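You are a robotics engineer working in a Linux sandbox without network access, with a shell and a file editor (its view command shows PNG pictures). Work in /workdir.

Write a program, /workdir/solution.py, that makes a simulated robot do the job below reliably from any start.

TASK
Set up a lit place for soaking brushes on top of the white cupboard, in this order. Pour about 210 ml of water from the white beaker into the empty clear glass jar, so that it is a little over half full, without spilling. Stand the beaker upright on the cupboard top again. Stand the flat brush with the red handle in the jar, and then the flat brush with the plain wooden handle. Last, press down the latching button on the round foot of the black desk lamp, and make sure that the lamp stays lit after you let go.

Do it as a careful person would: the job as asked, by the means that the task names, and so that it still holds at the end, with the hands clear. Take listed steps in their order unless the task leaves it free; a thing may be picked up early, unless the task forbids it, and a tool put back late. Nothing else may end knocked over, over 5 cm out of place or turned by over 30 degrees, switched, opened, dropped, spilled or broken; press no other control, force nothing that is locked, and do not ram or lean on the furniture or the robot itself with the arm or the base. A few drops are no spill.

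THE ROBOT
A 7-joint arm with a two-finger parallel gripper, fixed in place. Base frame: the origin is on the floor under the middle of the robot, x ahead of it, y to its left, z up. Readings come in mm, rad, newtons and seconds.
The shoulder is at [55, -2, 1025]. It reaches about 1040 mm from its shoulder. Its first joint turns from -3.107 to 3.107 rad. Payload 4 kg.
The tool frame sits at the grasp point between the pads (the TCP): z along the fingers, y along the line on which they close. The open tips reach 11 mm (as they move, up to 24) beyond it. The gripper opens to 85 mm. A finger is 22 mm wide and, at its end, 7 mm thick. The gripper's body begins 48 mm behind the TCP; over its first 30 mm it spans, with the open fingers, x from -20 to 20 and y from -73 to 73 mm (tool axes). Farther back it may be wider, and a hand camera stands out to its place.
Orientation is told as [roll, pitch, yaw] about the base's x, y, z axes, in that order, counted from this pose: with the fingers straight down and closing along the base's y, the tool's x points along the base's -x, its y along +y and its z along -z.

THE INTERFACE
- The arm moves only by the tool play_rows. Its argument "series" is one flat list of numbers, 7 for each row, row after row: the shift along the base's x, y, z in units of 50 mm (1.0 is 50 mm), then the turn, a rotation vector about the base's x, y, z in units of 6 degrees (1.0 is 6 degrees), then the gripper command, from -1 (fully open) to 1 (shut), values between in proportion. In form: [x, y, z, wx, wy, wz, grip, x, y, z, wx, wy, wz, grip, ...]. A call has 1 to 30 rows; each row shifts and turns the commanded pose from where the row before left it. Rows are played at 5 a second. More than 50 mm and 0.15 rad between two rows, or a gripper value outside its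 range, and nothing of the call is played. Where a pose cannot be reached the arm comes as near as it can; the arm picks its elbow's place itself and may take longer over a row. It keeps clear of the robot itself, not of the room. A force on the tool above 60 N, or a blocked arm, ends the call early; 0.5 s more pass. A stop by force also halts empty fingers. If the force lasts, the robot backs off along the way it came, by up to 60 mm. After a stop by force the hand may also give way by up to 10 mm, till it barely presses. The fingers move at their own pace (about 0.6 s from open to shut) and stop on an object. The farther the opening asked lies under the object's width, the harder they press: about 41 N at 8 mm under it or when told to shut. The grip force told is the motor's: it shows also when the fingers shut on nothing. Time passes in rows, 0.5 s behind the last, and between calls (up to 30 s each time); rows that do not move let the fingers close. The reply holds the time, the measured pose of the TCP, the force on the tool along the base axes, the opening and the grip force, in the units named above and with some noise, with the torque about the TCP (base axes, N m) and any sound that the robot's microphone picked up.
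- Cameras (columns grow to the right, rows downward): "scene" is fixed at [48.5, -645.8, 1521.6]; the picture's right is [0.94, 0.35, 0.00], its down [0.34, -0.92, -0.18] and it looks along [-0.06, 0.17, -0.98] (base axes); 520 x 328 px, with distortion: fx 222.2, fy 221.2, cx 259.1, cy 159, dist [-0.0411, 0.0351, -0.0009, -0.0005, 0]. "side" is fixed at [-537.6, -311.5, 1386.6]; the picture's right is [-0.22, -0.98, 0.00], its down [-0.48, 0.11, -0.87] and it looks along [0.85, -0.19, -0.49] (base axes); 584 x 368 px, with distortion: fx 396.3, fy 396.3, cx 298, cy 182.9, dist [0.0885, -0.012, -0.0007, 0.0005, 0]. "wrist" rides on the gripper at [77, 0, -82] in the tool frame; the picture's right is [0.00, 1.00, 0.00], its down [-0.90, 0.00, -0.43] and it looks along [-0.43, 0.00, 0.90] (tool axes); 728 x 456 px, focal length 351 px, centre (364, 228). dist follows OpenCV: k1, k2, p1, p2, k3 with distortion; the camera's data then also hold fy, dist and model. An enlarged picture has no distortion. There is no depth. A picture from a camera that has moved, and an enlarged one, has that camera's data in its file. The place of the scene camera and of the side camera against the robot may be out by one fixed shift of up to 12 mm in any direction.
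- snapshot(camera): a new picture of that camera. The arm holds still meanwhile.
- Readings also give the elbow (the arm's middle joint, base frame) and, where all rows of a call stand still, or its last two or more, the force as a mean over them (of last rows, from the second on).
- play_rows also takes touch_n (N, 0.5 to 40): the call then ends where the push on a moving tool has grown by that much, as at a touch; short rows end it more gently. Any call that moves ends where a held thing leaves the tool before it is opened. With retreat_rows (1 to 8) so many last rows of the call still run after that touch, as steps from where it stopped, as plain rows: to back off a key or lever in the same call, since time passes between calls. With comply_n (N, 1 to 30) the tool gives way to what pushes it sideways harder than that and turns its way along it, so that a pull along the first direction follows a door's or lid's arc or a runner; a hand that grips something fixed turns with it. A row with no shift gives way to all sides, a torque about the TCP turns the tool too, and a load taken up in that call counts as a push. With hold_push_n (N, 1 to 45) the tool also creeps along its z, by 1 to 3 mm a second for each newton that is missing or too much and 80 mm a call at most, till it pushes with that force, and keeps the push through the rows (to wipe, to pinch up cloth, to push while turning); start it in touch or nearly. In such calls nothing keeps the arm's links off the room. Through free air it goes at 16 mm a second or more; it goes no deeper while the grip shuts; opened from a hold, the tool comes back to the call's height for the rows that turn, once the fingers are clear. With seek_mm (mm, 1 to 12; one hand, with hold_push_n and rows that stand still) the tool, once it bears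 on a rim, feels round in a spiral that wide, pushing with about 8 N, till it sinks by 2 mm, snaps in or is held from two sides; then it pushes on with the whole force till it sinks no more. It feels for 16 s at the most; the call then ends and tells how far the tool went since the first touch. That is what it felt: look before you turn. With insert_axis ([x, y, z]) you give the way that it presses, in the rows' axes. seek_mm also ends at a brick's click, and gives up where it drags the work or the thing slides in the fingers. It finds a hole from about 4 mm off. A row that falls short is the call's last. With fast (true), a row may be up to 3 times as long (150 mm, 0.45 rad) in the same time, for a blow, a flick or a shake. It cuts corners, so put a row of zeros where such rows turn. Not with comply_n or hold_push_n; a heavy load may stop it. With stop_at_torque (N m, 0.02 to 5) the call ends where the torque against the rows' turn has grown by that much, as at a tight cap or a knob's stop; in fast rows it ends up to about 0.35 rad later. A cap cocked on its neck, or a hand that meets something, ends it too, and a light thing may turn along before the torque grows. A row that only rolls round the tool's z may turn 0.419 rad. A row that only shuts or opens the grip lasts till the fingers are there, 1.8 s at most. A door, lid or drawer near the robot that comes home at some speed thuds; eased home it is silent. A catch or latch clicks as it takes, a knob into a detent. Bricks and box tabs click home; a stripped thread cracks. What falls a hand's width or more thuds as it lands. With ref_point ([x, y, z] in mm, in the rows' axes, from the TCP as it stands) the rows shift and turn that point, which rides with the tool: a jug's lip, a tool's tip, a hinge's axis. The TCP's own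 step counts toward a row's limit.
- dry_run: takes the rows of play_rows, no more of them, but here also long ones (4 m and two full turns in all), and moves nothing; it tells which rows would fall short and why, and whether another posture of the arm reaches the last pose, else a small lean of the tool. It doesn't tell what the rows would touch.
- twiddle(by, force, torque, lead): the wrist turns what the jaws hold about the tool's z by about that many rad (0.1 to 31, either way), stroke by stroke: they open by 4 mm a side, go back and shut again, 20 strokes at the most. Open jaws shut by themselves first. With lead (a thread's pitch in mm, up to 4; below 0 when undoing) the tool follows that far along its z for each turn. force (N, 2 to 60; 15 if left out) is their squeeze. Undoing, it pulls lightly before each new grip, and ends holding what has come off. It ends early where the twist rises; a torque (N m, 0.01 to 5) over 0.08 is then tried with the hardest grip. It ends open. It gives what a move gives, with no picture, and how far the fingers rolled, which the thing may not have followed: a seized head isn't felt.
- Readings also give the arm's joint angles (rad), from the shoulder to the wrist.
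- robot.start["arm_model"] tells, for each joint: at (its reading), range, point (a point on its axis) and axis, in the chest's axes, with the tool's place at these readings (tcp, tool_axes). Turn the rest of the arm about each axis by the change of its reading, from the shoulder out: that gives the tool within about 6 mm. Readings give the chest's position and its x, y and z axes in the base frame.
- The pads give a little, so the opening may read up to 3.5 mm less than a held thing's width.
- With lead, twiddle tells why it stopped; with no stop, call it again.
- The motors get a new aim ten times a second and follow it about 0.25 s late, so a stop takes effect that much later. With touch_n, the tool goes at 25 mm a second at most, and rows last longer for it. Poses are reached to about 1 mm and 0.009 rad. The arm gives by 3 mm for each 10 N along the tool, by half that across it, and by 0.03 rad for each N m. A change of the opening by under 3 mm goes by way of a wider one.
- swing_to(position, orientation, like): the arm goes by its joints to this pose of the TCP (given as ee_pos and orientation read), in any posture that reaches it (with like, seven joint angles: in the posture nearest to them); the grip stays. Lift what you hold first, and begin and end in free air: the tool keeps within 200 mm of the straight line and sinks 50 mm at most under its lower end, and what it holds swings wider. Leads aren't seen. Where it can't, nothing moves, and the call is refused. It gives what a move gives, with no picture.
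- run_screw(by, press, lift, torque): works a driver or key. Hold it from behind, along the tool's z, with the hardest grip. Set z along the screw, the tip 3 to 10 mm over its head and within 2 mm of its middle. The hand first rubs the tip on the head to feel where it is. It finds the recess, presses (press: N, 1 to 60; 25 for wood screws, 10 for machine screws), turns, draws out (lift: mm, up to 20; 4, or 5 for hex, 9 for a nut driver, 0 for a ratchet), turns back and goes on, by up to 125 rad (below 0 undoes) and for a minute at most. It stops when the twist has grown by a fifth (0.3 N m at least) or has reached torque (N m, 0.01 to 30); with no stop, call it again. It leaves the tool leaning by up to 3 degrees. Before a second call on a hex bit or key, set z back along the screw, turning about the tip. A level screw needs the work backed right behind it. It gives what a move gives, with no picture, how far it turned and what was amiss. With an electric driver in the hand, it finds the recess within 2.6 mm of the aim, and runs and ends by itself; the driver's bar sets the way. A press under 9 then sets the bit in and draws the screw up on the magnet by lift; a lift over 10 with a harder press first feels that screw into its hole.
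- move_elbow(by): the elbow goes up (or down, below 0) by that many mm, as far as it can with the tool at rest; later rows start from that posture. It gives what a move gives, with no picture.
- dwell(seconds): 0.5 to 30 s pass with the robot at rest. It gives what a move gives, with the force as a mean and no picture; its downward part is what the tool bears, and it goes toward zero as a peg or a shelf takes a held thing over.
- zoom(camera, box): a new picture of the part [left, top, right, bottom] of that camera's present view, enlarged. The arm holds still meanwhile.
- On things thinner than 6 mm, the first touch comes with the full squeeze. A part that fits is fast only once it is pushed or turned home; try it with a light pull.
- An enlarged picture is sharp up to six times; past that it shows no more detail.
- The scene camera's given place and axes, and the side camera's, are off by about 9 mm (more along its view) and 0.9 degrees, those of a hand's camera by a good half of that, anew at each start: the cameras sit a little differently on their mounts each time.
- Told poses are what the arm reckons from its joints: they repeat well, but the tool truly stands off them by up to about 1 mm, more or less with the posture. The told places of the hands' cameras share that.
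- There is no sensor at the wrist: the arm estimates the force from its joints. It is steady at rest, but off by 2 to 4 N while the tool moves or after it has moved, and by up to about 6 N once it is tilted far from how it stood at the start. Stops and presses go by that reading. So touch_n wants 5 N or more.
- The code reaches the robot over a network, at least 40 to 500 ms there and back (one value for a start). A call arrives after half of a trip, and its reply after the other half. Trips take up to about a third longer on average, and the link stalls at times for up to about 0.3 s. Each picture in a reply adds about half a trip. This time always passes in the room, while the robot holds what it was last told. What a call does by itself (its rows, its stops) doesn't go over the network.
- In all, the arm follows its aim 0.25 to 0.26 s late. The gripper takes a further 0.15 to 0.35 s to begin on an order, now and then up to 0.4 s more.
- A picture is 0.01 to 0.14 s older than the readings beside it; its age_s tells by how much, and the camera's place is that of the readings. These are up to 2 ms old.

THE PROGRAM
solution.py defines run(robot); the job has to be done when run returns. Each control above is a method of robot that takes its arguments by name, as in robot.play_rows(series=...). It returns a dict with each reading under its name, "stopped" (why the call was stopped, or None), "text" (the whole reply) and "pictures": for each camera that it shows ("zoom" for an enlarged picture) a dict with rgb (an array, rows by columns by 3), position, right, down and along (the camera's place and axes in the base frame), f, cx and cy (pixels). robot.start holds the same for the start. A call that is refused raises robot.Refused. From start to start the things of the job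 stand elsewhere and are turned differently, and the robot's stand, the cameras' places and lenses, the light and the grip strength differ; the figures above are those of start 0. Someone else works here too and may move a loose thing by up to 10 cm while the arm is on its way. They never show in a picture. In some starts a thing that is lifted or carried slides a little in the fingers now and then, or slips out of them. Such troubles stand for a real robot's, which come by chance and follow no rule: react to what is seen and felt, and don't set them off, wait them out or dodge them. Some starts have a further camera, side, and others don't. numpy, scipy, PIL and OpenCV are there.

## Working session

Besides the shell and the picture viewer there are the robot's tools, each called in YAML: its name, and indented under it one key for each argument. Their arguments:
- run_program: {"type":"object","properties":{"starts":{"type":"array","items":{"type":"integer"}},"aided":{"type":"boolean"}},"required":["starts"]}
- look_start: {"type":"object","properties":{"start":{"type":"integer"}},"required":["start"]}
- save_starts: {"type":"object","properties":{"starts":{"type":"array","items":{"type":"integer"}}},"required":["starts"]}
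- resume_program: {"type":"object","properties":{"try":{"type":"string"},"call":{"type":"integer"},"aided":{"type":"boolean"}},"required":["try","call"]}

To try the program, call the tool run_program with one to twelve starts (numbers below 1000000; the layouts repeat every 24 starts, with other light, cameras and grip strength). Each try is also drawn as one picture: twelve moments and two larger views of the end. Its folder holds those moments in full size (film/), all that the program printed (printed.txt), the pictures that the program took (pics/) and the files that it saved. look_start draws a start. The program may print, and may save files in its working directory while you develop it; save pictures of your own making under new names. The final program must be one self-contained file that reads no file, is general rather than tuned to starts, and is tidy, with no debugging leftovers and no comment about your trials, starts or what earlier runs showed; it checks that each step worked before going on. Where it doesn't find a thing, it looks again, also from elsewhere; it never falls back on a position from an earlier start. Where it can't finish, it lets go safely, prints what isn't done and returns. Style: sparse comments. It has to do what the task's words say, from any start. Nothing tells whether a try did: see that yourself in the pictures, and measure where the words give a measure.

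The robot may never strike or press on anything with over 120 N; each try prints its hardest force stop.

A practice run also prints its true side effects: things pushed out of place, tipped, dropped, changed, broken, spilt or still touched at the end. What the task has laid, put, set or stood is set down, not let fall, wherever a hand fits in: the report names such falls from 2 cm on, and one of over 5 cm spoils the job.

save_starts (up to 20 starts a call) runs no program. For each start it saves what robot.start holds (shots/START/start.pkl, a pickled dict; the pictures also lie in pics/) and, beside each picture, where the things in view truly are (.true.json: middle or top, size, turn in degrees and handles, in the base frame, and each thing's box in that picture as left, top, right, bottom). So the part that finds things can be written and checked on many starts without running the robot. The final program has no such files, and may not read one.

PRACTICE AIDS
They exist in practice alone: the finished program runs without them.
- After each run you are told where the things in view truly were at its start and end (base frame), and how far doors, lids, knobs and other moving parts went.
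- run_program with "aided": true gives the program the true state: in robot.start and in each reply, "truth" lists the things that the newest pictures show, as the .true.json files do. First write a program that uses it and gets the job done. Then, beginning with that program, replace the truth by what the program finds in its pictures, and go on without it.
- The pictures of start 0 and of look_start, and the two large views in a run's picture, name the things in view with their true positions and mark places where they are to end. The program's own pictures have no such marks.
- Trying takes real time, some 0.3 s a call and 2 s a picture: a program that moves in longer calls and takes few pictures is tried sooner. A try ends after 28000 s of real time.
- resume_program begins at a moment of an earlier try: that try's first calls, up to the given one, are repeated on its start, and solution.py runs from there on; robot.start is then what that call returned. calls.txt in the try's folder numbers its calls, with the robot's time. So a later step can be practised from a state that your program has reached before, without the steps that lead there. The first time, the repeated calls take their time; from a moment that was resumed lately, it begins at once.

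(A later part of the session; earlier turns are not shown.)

run_program:
  starts: [128,113,126,133,136,123]
  aided: true

```text
start 128: the program ran to its end; ended at 359 s after 280 calls; force stops 0; side effects: something was spilt; picture: runs/025_start128/film.png
truly, at the start (base frame, mm): white beaker middle [62.0, -482.0, 860.0], turned 166.0 degrees; water jar middle [209.0, -627.0, 847.0], turned -168.0 degrees; supply cupboard top top [400.0, -498.0, 800.0], turned 180.0 degrees; red flat brush middle [466.0, -482.0, 805.0], turned -71.0 degrees; water jar top [209.0, -627.0, 805.0], turned -168.0 degrees; wooden paste brush middle [349.0, -590.0, 805.0], turned -80.0 degrees; desk lamp switch middle [603.0, -558.0, 822.0], slid to -0.0 (shut 0.0, open 2.0)
truly, at the end (base frame, mm): white beaker middle [112.0, -486.0, 860.0], turned 167.0 degrees; water jar middle [209.0, -627.0, 847.0], turned -168.0 degrees; supply cupboard top top [400.0, -498.0, 800.0], turned 180.0 degrees; red flat brush middle [466.0, -482.0, 805.0], turned -71.0 degrees; water jar top [209.0, -627.0, 805.0], turned -168.0 degrees; wooden paste brush middle [349.0, -590.0, 805.0], turned -80.0 degrees; desk lamp switch middle [603.0, -558.0, 822.0], slid to -0.0 (shut 0.0, open 2.0); paint rag middle [275.0, -434.0, 801.0], its own corners [[171.0, -332.0, 801.0], [170.0, -527.0, 801.0], [366.0, -529.0, 801.0], [368.0, -335.0, 802.0]], 100% lying open
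truly, parts that move: desk lamp switch slides from 0 (shut) to 2 (open) mm: -0 at the start, -0 to -0 on the way, -0 at the end; right supply cupboard door turns from 0 (shut) to 108 (open) degrees: 0 at the start, 0 to 0 on the way, 0 at the end
grip 0 41 op 3.5 3.5 tilt 4 4  [ 0. -0. -9.]
grip -10 38 op 5.2 0.0 tilt 2 0 LOST [   8.   -1. -124.]

start 113: the program ran to its end; ended at 393 s after 286 calls; force stops 0; side effects: none; picture: runs/025_start113/film.png
truly, at the start (base frame, mm): white beaker middle [407.0, -493.0, 860.0], turned 171.0 degrees; water jar middle [594.0, -476.0, 847.0], turned 11.0 degrees; supply cupboard top top [600.0, -246.0, 800.0], turned -135.0 degrees; red flat brush middle [682.0, -211.0, 805.0], turned -28.0 degrees; water jar top [594.0, -476.0, 805.0], turned 11.0 degrees; wooden paste brush middle [612.0, -294.0, 805.0], turned 141.0 degrees; desk lamp switch middle [786.0, -144.0, 822.0], slid to -0.0 (shut 0.0, open 2.0)
truly, at the end (base frame, mm): white beaker middle [441.0, -457.0, 860.0], turned -173.0 degrees; water jar middle [594.0, -476.0, 847.0], turned 11.0 degrees; supply cupboard top top [600.0, -246.0, 800.0], turned -135.0 degrees; red flat brush middle [682.0, -211.0, 805.0], turned -28.0 degrees; water jar top [594.0, -476.0, 805.0], turned 11.0 degrees; wooden paste brush middle [612.0, -295.0, 805.0], turned 142.0 degrees; paint rag middle [466.0, -290.0, 801.0], its own corners [[320.0, -291.0, 801.0], [456.0, -426.0, 800.0], [597.0, -293.0, 801.0], [463.0, -155.0, 802.0]], 100% lying open
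truly, parts that move: desk lamp switch slides from 0 (shut) to 2 (open) mm: -0 at the start, -0 to -0 on the way, -0 at the end; right supply cupboard door turns from 0 (shut) to 108 (open) degrees: 0 at the start, 0 to 0 on the way, 0 at the end
grip 0 41 op 3.9 3.7 tilt 4 4  [ 1. -0. -7.]
grip -10 38 op 5.5 3.9 tilt 2 5  [ 3. -2. -0.]
grip 0 41 op 3.9 0.0 tilt 1 1 LOST [ 17.  36. -98.]
grip -10 38 op 6.4 5.5 tilt 3 5  [ 3. -1. -1.]

start 126: the program ran to its end; ended at 449 s after 285 calls; force stops 0; side effects: none; picture: runs/025_start126/film.png
truly, at the start (base frame, mm): white beaker middle [392.0, -418.0, 860.0], turned -11.0 degrees; water jar middle [538.0, -529.0, 847.0], turned 51.0 degrees; supply cupboard top top [635.0, -210.0, 800.0], turned -135.0 degrees; red flat brush middle [608.0, -85.0, 805.0], turned -45.0 degrees; water jar top [538.0, -529.0, 805.0], turned 51.0 degrees; wooden paste brush middle [578.0, -125.0, 805.0], turned 137.0 degrees; desk lamp switch middle [821.0, -109.0, 822.0], slid to -0.0 (shut 0.0, open 2.0); paint rag middle [502.0, -254.0, 801.0], its own corners [[356.0, -255.0, 801.0], [493.0, -393.0, 801.0], [634.0, -256.0, 802.0], [498.0, -118.0, 802.0]], 100% lying open
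truly, at the end (base frame, mm): white beaker middle [385.0, -377.0, 860.0], turned 11.0 degrees; water jar middle [538.0, -529.0, 847.0], turned 51.0 degrees; supply cupboard top top [635.0, -210.0, 800.0], turned -135.0 degrees; red flat brush middle [608.0, -85.0, 805.0], turned -45.0 degrees; water jar top [538.0, -529.0, 805.0], turned 51.0 degrees; wooden paste brush middle [578.0, -125.0, 805.0], turned 137.0 degrees; paint rag middle [502.0, -254.0, 801.0], its own corners [[356.0, -255.0, 801.0], [493.0, -393.0, 801.0], [634.0, -256.0, 802.0], [498.0, -118.0, 802.0]], 100% lying open
truly, parts that move: desk lamp switch slides from 0 (shut) to 2 (open) mm: -0 at the start, -0 to -0 on the way, -0 at the end; right supply cupboard door turns from 0 (shut) to 108 (open) degrees: 0 at the start, 0 to 0 on the way, 0 at the end
grip 0 41 op 5.3 4.4 tilt 4 4  [-1. -0. -2.]
grip -10 38 op 5.5 4.8 tilt 3 7  [-2.  2. -4.]
grip -10 38 op 5.9 5.3 tilt 2 4  [-2.  4. -2.]
grip -10 38 op 6.4 5.5 tilt 2 4  [-0.  3. -0.]
grip -10 38 op 5.5 4.8 tilt 2 8  [-2.  1. -3.]
grip -10 38 op 5.3 4.0 tilt 2 8  [-1.  2. -2.]

start 133: the program ran to its end; ended at 417 s after 286 calls; force stops 0; side effects: none; picture: runs/025_start133/film.png
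truly, at the start (base frame, mm): white beaker middle [192.0, -228.0, 860.0], turned -79.0 degrees; water jar middle [324.0, -392.0, 847.0], turned -79.0 degrees; supply cupboard top top [529.0, -104.0, 800.0], turned -135.0 degrees; red flat brush middle [561.0, -6.0, 805.0], turned 145.0 degrees; water jar top [324.0, -392.0, 805.0], turned -79.0 degrees; wooden paste brush middle [595.0, -233.0, 805.0], turned -124.0 degrees; desk lamp switch middle [715.0, -3.0, 822.0], slid to -0.0 (shut 0.0, open 2.0)
truly, at the end (base frame, mm): white beaker middle [223.0, -214.0, 860.0], turned -72.0 degrees; water jar middle [324.0, -392.0, 847.0], turned -79.0 degrees; supply cupboard top top [529.0, -104.0, 800.0], turned -135.0 degrees; red flat brush middle [561.0, -6.0, 805.0], turned 145.0 degrees; water jar top [324.0, -392.0, 805.0], turned -79.0 degrees; wooden paste brush middle [595.0, -233.0, 805.0], turned -124.0 degrees; desk lamp switch middle [715.0, -3.0, 822.0], slid to -0.0 (shut 0.0, open 2.0); paint rag middle [396.0, -148.0, 801.0], its own corners [[250.0, -149.0, 801.0], [387.0, -287.0, 801.0], [528.0, -150.0, 802.0], [391.0, -12.0, 802.0]], 100% lying open
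truly, parts that move: desk lamp switch slides from 0 (shut) to 2 (open) mm: -0 at the start, -0 to -0 on the way, -0 at the end; right supply cupboard door turns from 0 (shut) to 108 (open) degrees: 0 at the start, 0 to 0 on the way, 0 at the end
grip 0 41 op 4.9 4.5 tilt 1 4  [ 2. -0. -3.]
grip 0 41 op 5.6 5.2 tilt 4 4  [ 0.  1. -2.]
grip 0 41 op 4.5 3.5 tilt 4 4  [ 0.  2. -2.]

start 136: the program ran to its end; ended at 434 s after 281 calls; force stops 0; side effects: none; picture: runs/025_start136/film.png
truly, at the start (base frame, mm): white beaker middle [258.0, -269.0, 860.0], turned -3.0 degrees; water jar middle [407.0, -479.0, 847.0], turned 123.0 degrees; supply cupboard top top [564.0, -140.0, 800.0], turned -135.0 degrees; red flat brush middle [588.0, -54.0, 805.0], turned 116.0 degrees; wooden paste brush middle [553.0, -350.0, 805.0], turned -168.0 degrees; desk lamp switch middle [750.0, -38.0, 822.0], slid to -0.0 (shut 0.0, open 2.0); paint rag middle [431.0, -183.0, 801.0], its own corners [[285.0, -184.0, 801.0], [422.0, -323.0, 801.0], [563.0, -186.0, 802.0], [427.0, -47.0, 802.0]], 100% lying open
truly, at the end (base frame, mm): white beaker middle [276.0, -234.0, 860.0], turned -7.0 degrees; water jar middle [407.0, -479.0, 847.0], turned 123.0 degrees; supply cupboard top top [564.0, -140.0, 800.0], turned -135.0 degrees; red flat brush middle [588.0, -54.0, 805.0], turned 116.0 degrees; wooden paste brush middle [553.0, -350.0, 805.0], turned -168.0 degrees; desk lamp switch middle [750.0, -38.0, 822.0], slid to -0.0 (shut 0.0, open 2.0); paint rag middle [431.0, -183.0, 801.0], its own corners [[285.0, -184.0, 801.0], [422.0, -323.0, 801.0], [563.0, -186.0, 802.0], [427.0, -47.0, 802.0]], 100% lying open; right supply cupboard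 door middle [274.0, -131.0, 541.0], turned to 0.0 degrees (shut 0.0, open 108.0)
truly, parts that move: desk lamp switch slides from 0 (shut) to 2 (open) mm: -0 at the start, -0 to -0 on the way, -0 at the end; right supply cupboard door turns from 0 (shut) to 108 (open) degrees: 0 at the start, 0 to 0 on the way, 0 at the end
grip 0 41 op 4.7 0.0 tilt 4 0 LOST [  -4.    4. -122.]
grip -10 38 op 5.9 5.1 tilt 2 5  [-2.  3. -0.]
grip 0 41 op 5.1 3.5 tilt 4 4  [-1.  0. -4.]

start 123: the program ran to its end; ended at 394 s after 284 calls; force stops 0; side effects: none; picture: runs/025_start123/film.png
truly, at the start (base frame, mm): white beaker middle [383.0, -505.0, 860.0], turned 106.0 degrees; water jar middle [578.0, -457.0, 847.0], turned 2.0 degrees; supply cupboard top top [600.0, -246.0, 800.0], turned -135.0 degrees; red flat brush middle [573.0, -120.0, 805.0], turned -45.0 degrees; water jar top [578.0, -457.0, 805.0], turned 2.0 degrees; wooden paste brush middle [613.0, -290.0, 805.0], turned 127.0 degrees; desk lamp switch middle [786.0, -144.0, 822.0], slid to -0.0 (shut 0.0, open 2.0)
truly, at the end (base frame, mm): white beaker middle [415.0, -488.0, 860.0], turned 97.0 degrees; water jar middle [578.0, -457.0, 847.0], turned 2.0 degrees; supply cupboard top top [600.0, -246.0, 800.0], turned -135.0 degrees; red flat brush middle [573.0, -120.0, 805.0], turned -45.0 degrees; water jar top [578.0, -457.0, 805.0], turned 2.0 degrees; wooden paste brush middle [613.0, -290.0, 805.0], turned 127.0 degrees; paint rag middle [466.0, -289.0, 801.0], its own corners [[320.0, -290.0, 801.0], [457.0, -429.0, 801.0], [598.0, -292.0, 802.0], [462.0, -153.0, 802.0]], 100% lying open
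truly, parts that move: desk lamp switch slides from 0 (shut) to 2 (open) mm: -0 at the start, -0 to -0 on the way, -0 at the end; right supply cupboard door turns from 0 (shut) to 108 (open) degrees: 0 at the start, 0 to 0 on the way, 0 at the end
grip 0 41 op 4.3 0.0 tilt 4 0 LOST [  10.   12. -123.]
grip -10 38 op 5.5 5.5 tilt 2 2  [ 0. -1.  2.]
```

```bash
cd /workdir/dev; ls; wc -l s*.py; cat build.sh; cat s5_job.py
```

```text
aid.py
bak1
base.py
build.sh
common.py
kin0.py
m1.py
mounts.pkl
ortho.py
p1.py
p2.py
p3.py
p4.py
p5.py
pourtest.py
pv.py
s1_kin.py
s2_arm.py
s3_see.py
s4_plans.old
s4_plans.py
s5_job.py
show.py
t_brush.py
t_brush2.py
t_brush3.py
t_brush4.py
t_btn.py
t_chk.py
t_front.py
t_gap.py
t_hand.py
t_held.py
t_held2.py
t_ik.py
t_inhand.py
t_kin.py
t_mask.py
t_ortho.py
t_over.py
t_plan.py
t_plan2.py
t_plan3.py
t_plan4.py
t_plan5.py
t_ready.py
t_ring.py
t_show.py
t_water.py
trace.py
var.py
variant.json
x_lift.py
x_slip.py
  186 s1_kin.py
  225 s2_arm.py
  420 s3_see.py
  314 s4_plans.py
  541 s5_job.py
   12 show.py
 1698 total
#!/bin/bash
cd /workdir/dev
cat s1_kin.py s2_arm.py s3_see.py s4_plans.py s5_job.py $1 > ../solution.py
python3 -m pyflakes ../solution.py 2>/dev/null | head; python3 -c "import ast;ast.parse(open('/workdir/solution.py').read())"; wc -l ../solution.py


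# ---------------------------------------------------------------- the job

TITLES = {"beaker": "the beaker", "jar": "the jar", "foot": "the lamp", "red": "the red brush", "wood": "the wooden brush"}
WIDTHS = {"red": 24.0, "wood": 30.0}
POUR_LAG = 7.6


class Eye:
    """Finds things with the hand's camera and keeps the room's model up to date."""

    def __init__(self, robot, arm):
        self.robot, self.arm, self.room = robot, arm, None
        self.mount = np.zeros(6)
        self.sightings = {name: [] for name in RINGS}
        self.lying = {}

    def see(self):
        return View(self.robot.snapshot(camera="wrist")["pictures"]["wrist"], self.mount, self.arm.measured, self.arm.opening)

    def look(self, target, distance, slant, **wishes):
        q = plan_look(self.arm, target, distance, slant, **wishes)
        if q is None:
            return None
        self.arm.travel(q)
        return self.see()

    def middle(self, name):
        if name in self.room.places:
            return self.room.places[name] + UP * RINGS[name].height
        return brush_middle(self.lying[name]) if name in self.lying else None

    def strip(self, point, half_length):
        """A rectangle over the whole depth of the top."""
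        room = self.room
        middle = room.front + room.along * dot(point - room.front, room.along) - room.out * (TOP_DEPTH / 2 - 5)
        return middle, (room.along, room.out), (half_length, TOP_DEPTH / 2 + 10)

    def spot(self, name, views, anywhere=False):
        """Notes where the views show a thing, if they do; it is sought near its last place or anywhere."""
        if name in WIDTHS:
            brush, _, sure = max((search_brush(view, name, *self.strip(view.aim() if anywhere else self.middle(name), 450 if anywhere else 240))
                                  for view in views), key=lambda found: found[1])
            if brush is not None and (sure or anywhere):
                self.lying[name] = brush
                return True
            return False
        ring, series, seen = RINGS[name], self.sightings[name], []
        for view in views:
            area = self.strip(view.aim(), 520) if anywhere else (self.middle(name), np.eye(3), (115, 115))
            centre, radius, share = search_ring(view, ring, *area)
            if share > ring.least_share:
                seen.append((share, view, centre, trace_ring(view, ring, centre, radius)))
        for _, view, centre, pixels in sorted(seen, key=lambda found: found[0]):
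            place = at_height(centre, TOP) if pixels is None else ring_place(view, ring, pixels)[0]
            if series and norm(place - self.room.places[name]) > 25:
                series.clear()
            self.room.places[name] = place
            if pixels is not None:
                series.append((view, ring, pixels))
        return bool(seen)

    def sweep(self, names, shift=0.0):
        room, views = self.room, []
        here = dot(self.arm.kinematics.shoulder - room.front, room.along)
        for along, back in ((30, 330), (60, 170), (260, 250)):
            view = self.look(room.front + room.along * (here + along + shift) - room.out * back, 420, 15, facing=-room.out)
            if view:
                views.append(view)
                self.spot("foot", [view], "foot" not in room.places)
        if not views:
            raise Failed("the hand cannot look over the top")
        for name in names:
            self.spot(name, views, True)
        return views

    def find(self, name, distance, slant, unlike=(), like=None):
        """A near view of a thing. Where it does not show, the hand looks from other sides and over the whole top."""
        unlike, misses = list(unlike), 0
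        for _ in range(8):
            if misses in (2, 4, 6) or self.middle(name) is None:
                self.sweep([name], 70 * ((misses + 1) % 3 - 1) if misses else 120)
            target = self.middle(name)
            view = target is not None and self.look(target, distance * (1 + 0.3 * (misses % 2)), slant + 12 * (misses % 2),
                                                    skip=(name,), unlike=unlike, like=like, beam=45 if name in RINGS else 25)
            if not view or not self.spot(name, [view]):
                misses += 1
                unlike.append(self.arm.pose[1])
            elif norm(self.middle(name) - target) < 45:
                return view
        raise Failed(f"{TITLES[name]} is not to be seen")

    def find_cupboard(self):
        arm, pictures = self.arm, self.robot.start["pictures"]
        shoulder, (p, R) = arm.kinematics.shoulder, arm.pose
        views = [View(pictures["wrist"], self.mount, arm.measured, arm.opening)]
        inward = unit(level(shoulder - p))
        front = find_front(views, shoulder)
        for roll, pitch in ((50, 0), (-50, 0), (0, 25), (0, -25)):
            if front is None:
                arm.move([(p + 40 * (inward + UP), turn_about(np.cross(inward, UP), pitch) @ turn_about(UP, roll) @ R)])
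                views.append(self.see())
                front = find_front(views, shoulder)
        if front is None:
            raise Failed("the cupboard is not to be seen")
        fixed = [View(picture) for camera, picture in pictures.items() if camera != "wrist"]
        self.room = arm.room = Room(*front, [view.told[0] for view in fixed])
        for view in sorted(fixed, key=lambda view: -view.told[1][2, 2]) + views:
            centre, _, share = search_ring(view, RINGS["foot"], *self.strip(shoulder, 900))
            if share > RINGS["foot"].least_share:
                self.room.places["foot"] = at_height(centre, TOP)

    def survey(self):
        """Finds everything, and the camera's offset on its mount from how the rims show in different views."""
        room, names = self.room, ("jar", "beaker")
        views = self.sweep(names)
        for name in names:
            self.find(name, 190, 8)
            self.find(name, 240, 30, [self.arm.pose[1]])
        series = [self.sightings[name] for name in names]
        if min(map(len, series)) < 2:
            raise Failed("the rims do not show clearly")
        self.mount[:] = fit_mount(series)
        places = np.array([[ring_place(*sighting)[0] for sighting in sightings[-2:]] for sightings in series])
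        if norm(places[:, 0] - places[:, 1]).max() > 3:
            for sightings in series:
                sightings.clear()
            raise Failed("the views do not agree")
        room.places.update(zip(names, places.mean(1)))
        room.set_front(*find_front(views, self.arm.kinematics.shoulder) or (room.front, room.out))
        for name in ("foot", *WIDTHS):
            self.spot(name, views, True)

    def water_in(self, name):
        """The millilitres in the jar or the beaker, once two views agree on the level; else None."""
        heights, unlike = [], []
        for slant in (32, 24, 40, 32):
            view = self.find(name, 230, slant, unlike)
            unlike.append(self.arm.pose[1])
            height = water_level(view, name, self.room.places[name])
            if height is not None:
                agreeing = [other for other in heights if abs(other - height) < 2.5]
                if agreeing:
                    return water_ml(name, np.mean(agreeing + [height]))
                heights.append(height)
        return None

    def standing(self, name, views=()):
        """The ends of a brush if it stands in the jar, else None."""
        views, unlike = list(views), []
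        for slant in (35, 45, 25):
            view = self.look(self.room.places["jar"] + UP * 120, 310, slant, skip=("jar", "standing"), unlike=unlike)
            unlike.append(self.arm.pose[1])
            if view and self.spot("jar", [view]):
                views = views[-1:] + [view]
                ends, mark = search_standing(views, name, self.room.places["jar"])
                if mark > 0.47:
                    return ends
        return None

    def find_button(self):
        room, unlike = self.room, []
        button = search_button(self.find("foot", 280, 25), room.places["foot"])[0]
        for slant in (15, 40, 28, 15):
            view = self.look(button, 180, slant, skip=("foot",), unlike=unlike)
            unlike.append(self.arm.pose[1])
            if view:
                before, (button, margin) = button, search_button(view, room.places["foot"])
                if margin > 0.1 and norm(button - before) < 6:
                    return button
        raise Failed("the lamp's button is not to be seen")


class Job:
    def __init__(self, robot):
        self.robot, self.arm = robot, Arm(robot)
        self.eye = Eye(robot, self.arm)
        self.holds, self.held, self.home, self.way = None, None, None, []
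        self.has_tipped, self.reached_jar, self.missed, self.blocked, self.unlit = False, False, 0, [], None

    @property
    def room(self):
        return self.arm.room

    def persist(self, step, tries):
        """Repeats a step, from a safe state, till it goes through."""
        for attempt in range(tries):
            try:
                return step(attempt)
            except (Failed, self.robot.Refused) as trouble:
                if attempt == tries - 1:
                    raise
                print(f"Trying again: {trouble}.")
                self.recover()

    def hold(self, name, held):
        self.holds, self.held, self.arm.load = name, held, np.zeros((0, 4))
        if name in WIDTHS:
            balls = brush_balls(WIDTHS[name])
            self.arm.load = np.c_[held[0] + balls[:, :3] @ held[1].T, balls[:, 3]]

    def check_hold(self):
        if self.arm.opening < 3.5:
            raise Failed(f"{TITLES[self.holds]} has slipped out")

    def back_out(self):
        way, self.way = self.way, []
        self.arm.retrace(way)

    def release(self, opening, way):
        self.arm.open_to(opening)
        self.hold(None, None)
        self.way = way
        self.back_out()

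    def recover(self):
        self.arm.wait(1.0)
        if self.holds is None or self.arm.opening < 3.5:
            self.release(max(self.arm.opening, PINCH_OPENING if self.holds == "beaker" else BRUSH_OPENING), self.way)
        elif self.holds == "beaker":
            self.set_beaker_down()
        else:
            self.back_out()

    def let_go(self):
        self.recover()
        if self.holds:
            self.put_brush_back()

    def get_bearings(self):
        self.eye.find_cupboard()
        self.persist(lambda _: self.eye.survey(), 3)

    # ---- pouring

    def fill_jar(self):
        full = self.persist(lambda _: self.eye.water_in("beaker"), 2)
        if full is None:
            raise Failed("the water in the beaker is not to be seen")
        poured = 0.0
        for _ in range(7):
            self.has_tipped = False
            try:
                self.pour(self.take_beaker(), full - poured, WANTED_ML - poured)
                self.set_beaker_down()
            except (Failed, self.robot.Refused) as trouble:
                print(f"Pouring was interrupted: {trouble}.")
                self.recover()
                self.eye.find("jar", 220, 12)
                self.eye.find("beaker", 220, 12)
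            if self.has_tipped:
                left, filled = self.eye.water_in("beaker"), self.eye.water_in("jar")
                if left is None and filled is None:
                    raise Failed("the water is not to be seen")
                poured = max(filled or 0, 0 if left is None else full - left)
                if poured > WANTED_ML - 25:
                    return print(f"The jar holds about {filled or poured:.0f} ml.")
        raise Failed("too little water has reached the jar")

    def take_beaker(self):
        """Pinches the beaker's wall and lifts it; tells on which side of the lip the camera is."""
        arm, room, eye = self.arm, self.room, self.eye
        plan, expected = plan_beaker(arm), room.places["beaker"]
        if not plan:
            raise Failed("the beaker is out of reach")
        options, q, _ = plan
        arm.open_to(PINCH_OPENING)
        arm.travel(q)
        self.way = way_to_beaker(beaker_grip(expected, *options)[0])[:3]
        arm.move(self.way[:2], 20)
        if not eye.spot("beaker", [eye.see()]) or norm(room.places["beaker"] - expected) > 8:
            raise Failed("the beaker has been moved")
        grip, self.home = beaker_grip(room.places["beaker"], *options)
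        *self.way, lifted = way_to_beaker(grip)
        arm.move([grip], 8, touch_n=9)
        arm.open_to(0)
        if not 4 < arm.opening < 13:
            arm.open_to(PINCH_OPENING)
            raise Failed("the fingers have missed the beaker's wall")
        self.hold("beaker", relative(grip, sagged(grip, self.home)))
        self.way = [lifted, grip]
        arm.move([shifted(grip, UP * 25)], 8)
        self.see_past_beaker()
        arm.move([lifted], 20)
        self.way = []
        return options[1]

    def see_past_beaker(self):
        """Measures how the beaker hangs, and gives the view of all else."""
        self.check_hold()
        view, tool = self.eye.see(), self.arm.measured
        self.hold("beaker", beaker_in_hand(view, tool, self.held) or self.held)
        view.hide([beaker_balls()[:, :3] * [1.08, 1.08, 1] + UP * 2], carried(tool, self.held))
        return view

    def carry(self, beakers, mm, rad):
        self.arm.move([holding(beaker, self.held) for beaker in beakers], mm, rad)

    def pour(self, side, water, wanted):
        room, onset, doubted = self.room, brimming_tilt(water), False
        for _ in range(5):
            plan, expected = plan_pour(self.arm, self.held, side), room.places["jar"]
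            if not plan:
                raise Failed("the beaker cannot be tipped over the jar")
            offset, way = plan
            self.carry(way_to_jar(expected + offset, way, side, onset - 5)[:1], 18, 0.06)
            if not self.eye.spot("jar", [self.see_past_beaker()]):
                raise Failed("the jar has been moved")
            if norm(room.places["jar"] - expected) > 6:
                doubted = False
                continue
            mouth = room.places["jar"] + offset
            path = way_to_jar(mouth, way, side, onset - 5)
            self.way = [holding(beaker, self.held) for beaker in path]
            self.carry(path[1:3], 15, 0.045)
            self.carry(path[3:4], 10, 0.03)
            self.see_past_beaker()
            self.carry(path[4:], 4, 0.01)
            self.arm.wait(1.5)
            if ring_shows(self.see_past_beaker(), RINGS["jar"], room.places["jar"]) or doubted:
                break
            doubted = True
            self.back_out()
        else:
            raise Failed("the jar does not stay in place")
        self.has_tipped = True
        rows = pouring(mouth, way, onset, brimming_tilt(water - wanted) + POUR_LAG)
        if self.arm.play([holding(beaker, self.held) for beaker in rows]):
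            self.arm.wait(2.0)
        self.carry([over_jar(mouth, way, 12, onset - 13, 18)], 10, 0.04)
        self.way = self.way[:3]
        self.back_out()

    def set_beaker_down(self):
        """Stands the beaker where it stood, or as near to there as the top is free."""
        arm, room = self.arm, self.room
        self.back_out()
        for shift in free_spots(room, self.home, self.held, self.eye.lying.values()):
            place = shifted(self.home, shift)
            self.carry([shifted(place, UP * CARRY)], 20, 0.08)
            self.see_past_beaker()
            down = holding(place, self.held)
            self.way = [shifted(down, UP * CARRY), down]
            if arm.follow([shifted(down, UP * 12)], 10, touch_n=9):
                arm.follow([shifted(down, -UP * 10)], 2, touch_n=8)
            if arm.pose[0][2] - down[0][2] < 10 or arm.opening < 3.5:
                room.places["beaker"] = at_height(place[0], TOP)
                return self.release(PINCH_OPENING, way_to_beaker(arm.pose)[:3])
            self.back_out()
        raise Failed("there is no room for the beaker")

    # ---- the brushes

    def stand_brush(self, name):
        self.reached_jar, self.missed, self.blocked = False, 0, []

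        def attempt(_):
            if self.holds is None and not (self.reached_jar and self.stands(name)):
                self.reached_jar = False
                self.fetch(name)
            if self.holds and not self.stands(name, [self.insert(name)]):
                raise Failed(f"{TITLES[name]} does not stand in the jar")

        self.persist(attempt, 8)

    def stands(self, name, views=()):
        ends = self.eye.standing(name, views)
        self.room.standing = self.room.standing[:list(WIDTHS).index(name)]
        if ends is not None:
            self.room.standing.append(ends)
            self.eye.lying.pop(name, None)
        return ends is not None

    def fetch(self, name):
        """Takes a brush up by its handle; one that lies awkwardly is first laid down anew."""
        arm, eye = self.arm, self.eye
        for _ in range(3):
            view = eye.find(name, 300, 8)
            for other in set(eye.lying) - {name}:
                eye.spot(other, [view])
            scene = eye.lying[name], [brush for other, brush in eye.lying.items() if other != name], WIDTHS[name]
            plan = plan_brush(arm, *scene)
            if plan:
                self.pick(name, *plan[:2])
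                return self.back_out()
            plan = plan_relay(arm, *scene)
            if not plan:
                break
            self.pick(name, *plan[:2])
            self.lay(plan[2])
        raise Failed(f"{TITLES[name]} cannot be gripped where it lies")

    def pick(self, name, options, q):
        arm, expected = self.arm, self.eye.lying[name]
        arm.open_to(BRUSH_OPENING)
        arm.travel(q)
        self.way = way_to_brush(brush_grip(expected, *options))[:3]
        arm.move(self.way[:2], 20)
        brush, mark, _ = fit_lying(self.eye.see(), name, brush_middle(expected), -expected[1][:, 2], np.arange(-6, 7, 2.0))
        if mark < 0.42 or norm(brush[0] - expected[0]) > 9:
            raise Failed(f"{TITLES[name]} has been moved")
        *self.way, low, high = way_to_brush(brush_grip(brush, *options))
        grip = self.way[2]
        arm.move([shifted(grip, UP * 7)], 8, touch_n=9)
        arm.follow([shifted(grip, -UP * 9)], 1.5, touch_n=6)
        if arm.pose[0][2] - grip[0][2] > 4.5:
            raise Failed(f"something is in the way of the fingers at {TITLES[name]}")
        closing_drop = 1.0 - 10 * abs(grip[1][2, 1])
        arm.move([shifted(arm.pose, UP * (1.0 + closing_drop - 0.7 * min(self.missed, 2)))], 3)
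        arm.open_to(0)
        if not 6 < arm.opening < 13.5:
            self.missed += 1
            raise Failed(f"the fingers have missed {TITLES[name]}")
        self.hold(name, relative(arm.measured, brush))
        self.home, self.way = (brush, q), [high, low, grip]
        arm.move([low], 8)

    def see_brush(self, view):
        """Measures how the brush sits in the fingers, and tells by how much that has changed."""
        self.check_hold()
        before = self.held
        held, mark = brush_in_hand(View(view.picture, view.mount), self.arm.measured, self.holds, before)
        if mark > 0.3:
            self.hold(self.holds, held)
        return norm(self.held[0] - before[0])

    def lay(self, place):
        arm, name, down = self.arm, self.holds, holding(place, self.held)
        self.way = [shifted(arm.pose, UP * 80), arm.pose, *way_to_lay(arm.pose, down)]
        arm.move(self.way[2:4], 20)
        self.way = [shifted(down, UP * 100), down]
        if arm.follow([shifted(down, UP * 7)], 8, touch_n=9):
            arm.follow([shifted(down, -UP * 1.5)], 1.5, touch_n=6)
        self.eye.lying[name] = place
        self.release(BRUSH_OPENING, way_to_brush(arm.pose)[:3])

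    def put_brush_back(self):
        place, q = self.home
        self.arm.travel(q)
        self.lay(place)

    def insert(self, name):
        """Lowers the brush to the jar's floor and lets go; gives a view from the withdrawn hand."""
        arm, room, width = self.arm, self.room, WIDTHS[name]

        def planned():
            plan = plan_standing(arm, self.held, width, self.blocked)
            if not plan:
                self.put_brush_back()
                raise Failed(f"{TITLES[name]} cannot be stood up from this grip")
            return plan

        self.see_brush(self.eye.find("jar", 300, 20, like=planned()[1]))
        self.reached_jar = True
        for _ in range(3):
            plan = planned()
            arm.travel(plan[1])
            if self.see_brush(self.eye.see()) < 12:
                break
        goal = standing_brush(room.places["jar"], *plan[0], width)
        above, entry, down, *away = way_into_jar(room.places["jar"], goal, self.held)
        self.way = [above, entry, down]
        arm.move([above], 12)
        if arm.follow([entry, shifted(down, UP * 8)], 8, touch_n=7):
            arm.follow([shifted(down, -UP * 8)], 1.5, touch_n=5)
        self.check_hold()
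        if arm.pose[0][2] - down[0][2] > 15:
            self.blocked.append(plan[0][0])
            raise Failed(f"{TITLES[name]} has met something in the jar")
        arm.move([shifted(arm.pose, UP * 1.5)], 2)
        self.release(BRUSH_OPENING, away[::-1] + [arm.pose])
        room.standing.append((goal[0], goal[0] + goal[1][:, 2] * BRUSH_LENGTH))
        return self.eye.see()

    # ---- the lamp

    def light_lamp(self):
        def attempt(count):
            if not self.lamp_is_lit():
                self.press_button(min(11 + 5 * count, 26))
                if not self.lamp_is_lit():
                    raise Failed("the lamp has not stayed lit")

        self.persist(attempt, 5)

    def lamp_is_lit(self):
        """Compares the view with the one taken from the same place before the first press."""
        if self.unlit is None:
            return False
        q, dark = self.unlit
        self.arm.open_to(0)
        self.arm.travel(q)
        self.arm.wait(3.0)
        return brightening(dark, self.eye.see()) > 0.15

    def press_button(self, force):
        arm, eye = self.arm, self.eye
        button = eye.find_button()
        plan = plan_button(arm, button)
        if not plan:
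            raise Failed("the lamp's button is out of reach")
        options, q, _ = plan
        arm.open_to(0)
        arm.travel(q)
        view = eye.see()
        self.unlit = self.unlit or (q, view)
        seen, margin = search_button(view, self.room.places["foot"])
        if margin > 0.1 and norm(seen - button) < 5:
            button = (button + seen) / 2
        hover, near, pressed = self.way = way_to_button(button, *options)
        arm.move([hover, near], 8, touch_n=9)
        arm.follow([shifted(pressed, -UP * (2 + 0.45 * force))], 1.5, touch_n=force)
        self.back_out()

    def check_jar(self):
        self.arm.open_to(85)
        for name in WIDTHS:
            if self.eye.standing(name) is None:
                raise Failed(f"{TITLES[name]} no longer stands in the jar")


def run(robot):
    job = Job(robot)
    steps = [("finding the things", job.get_bearings),
             ("pouring the water and standing the beaker down", job.fill_jar),
             ("standing the red brush in the jar", lambda: job.stand_brush("red")),
             ("standing the wooden brush in the jar", lambda: job.stand_brush("wood")),
             ("switching the lamp on", job.light_lamp),
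             ("checking that the brushes still stand", job.check_jar)]
    for done, (_, step) in enumerate(steps):
        try:
            step()
        except (Failed, robot.Refused) as trouble:
            print(f"Stopped: {trouble}. Not done: {'; '.join(title for title, _ in steps[done:])}.")
            try:
                job.let_go()
            except (Failed, robot.Refused) as trouble:
                print(f"The hand could not be cleared: {trouble}.")
            return
    print("Done: both brushes stand in the water and the lamp is lit.")
```

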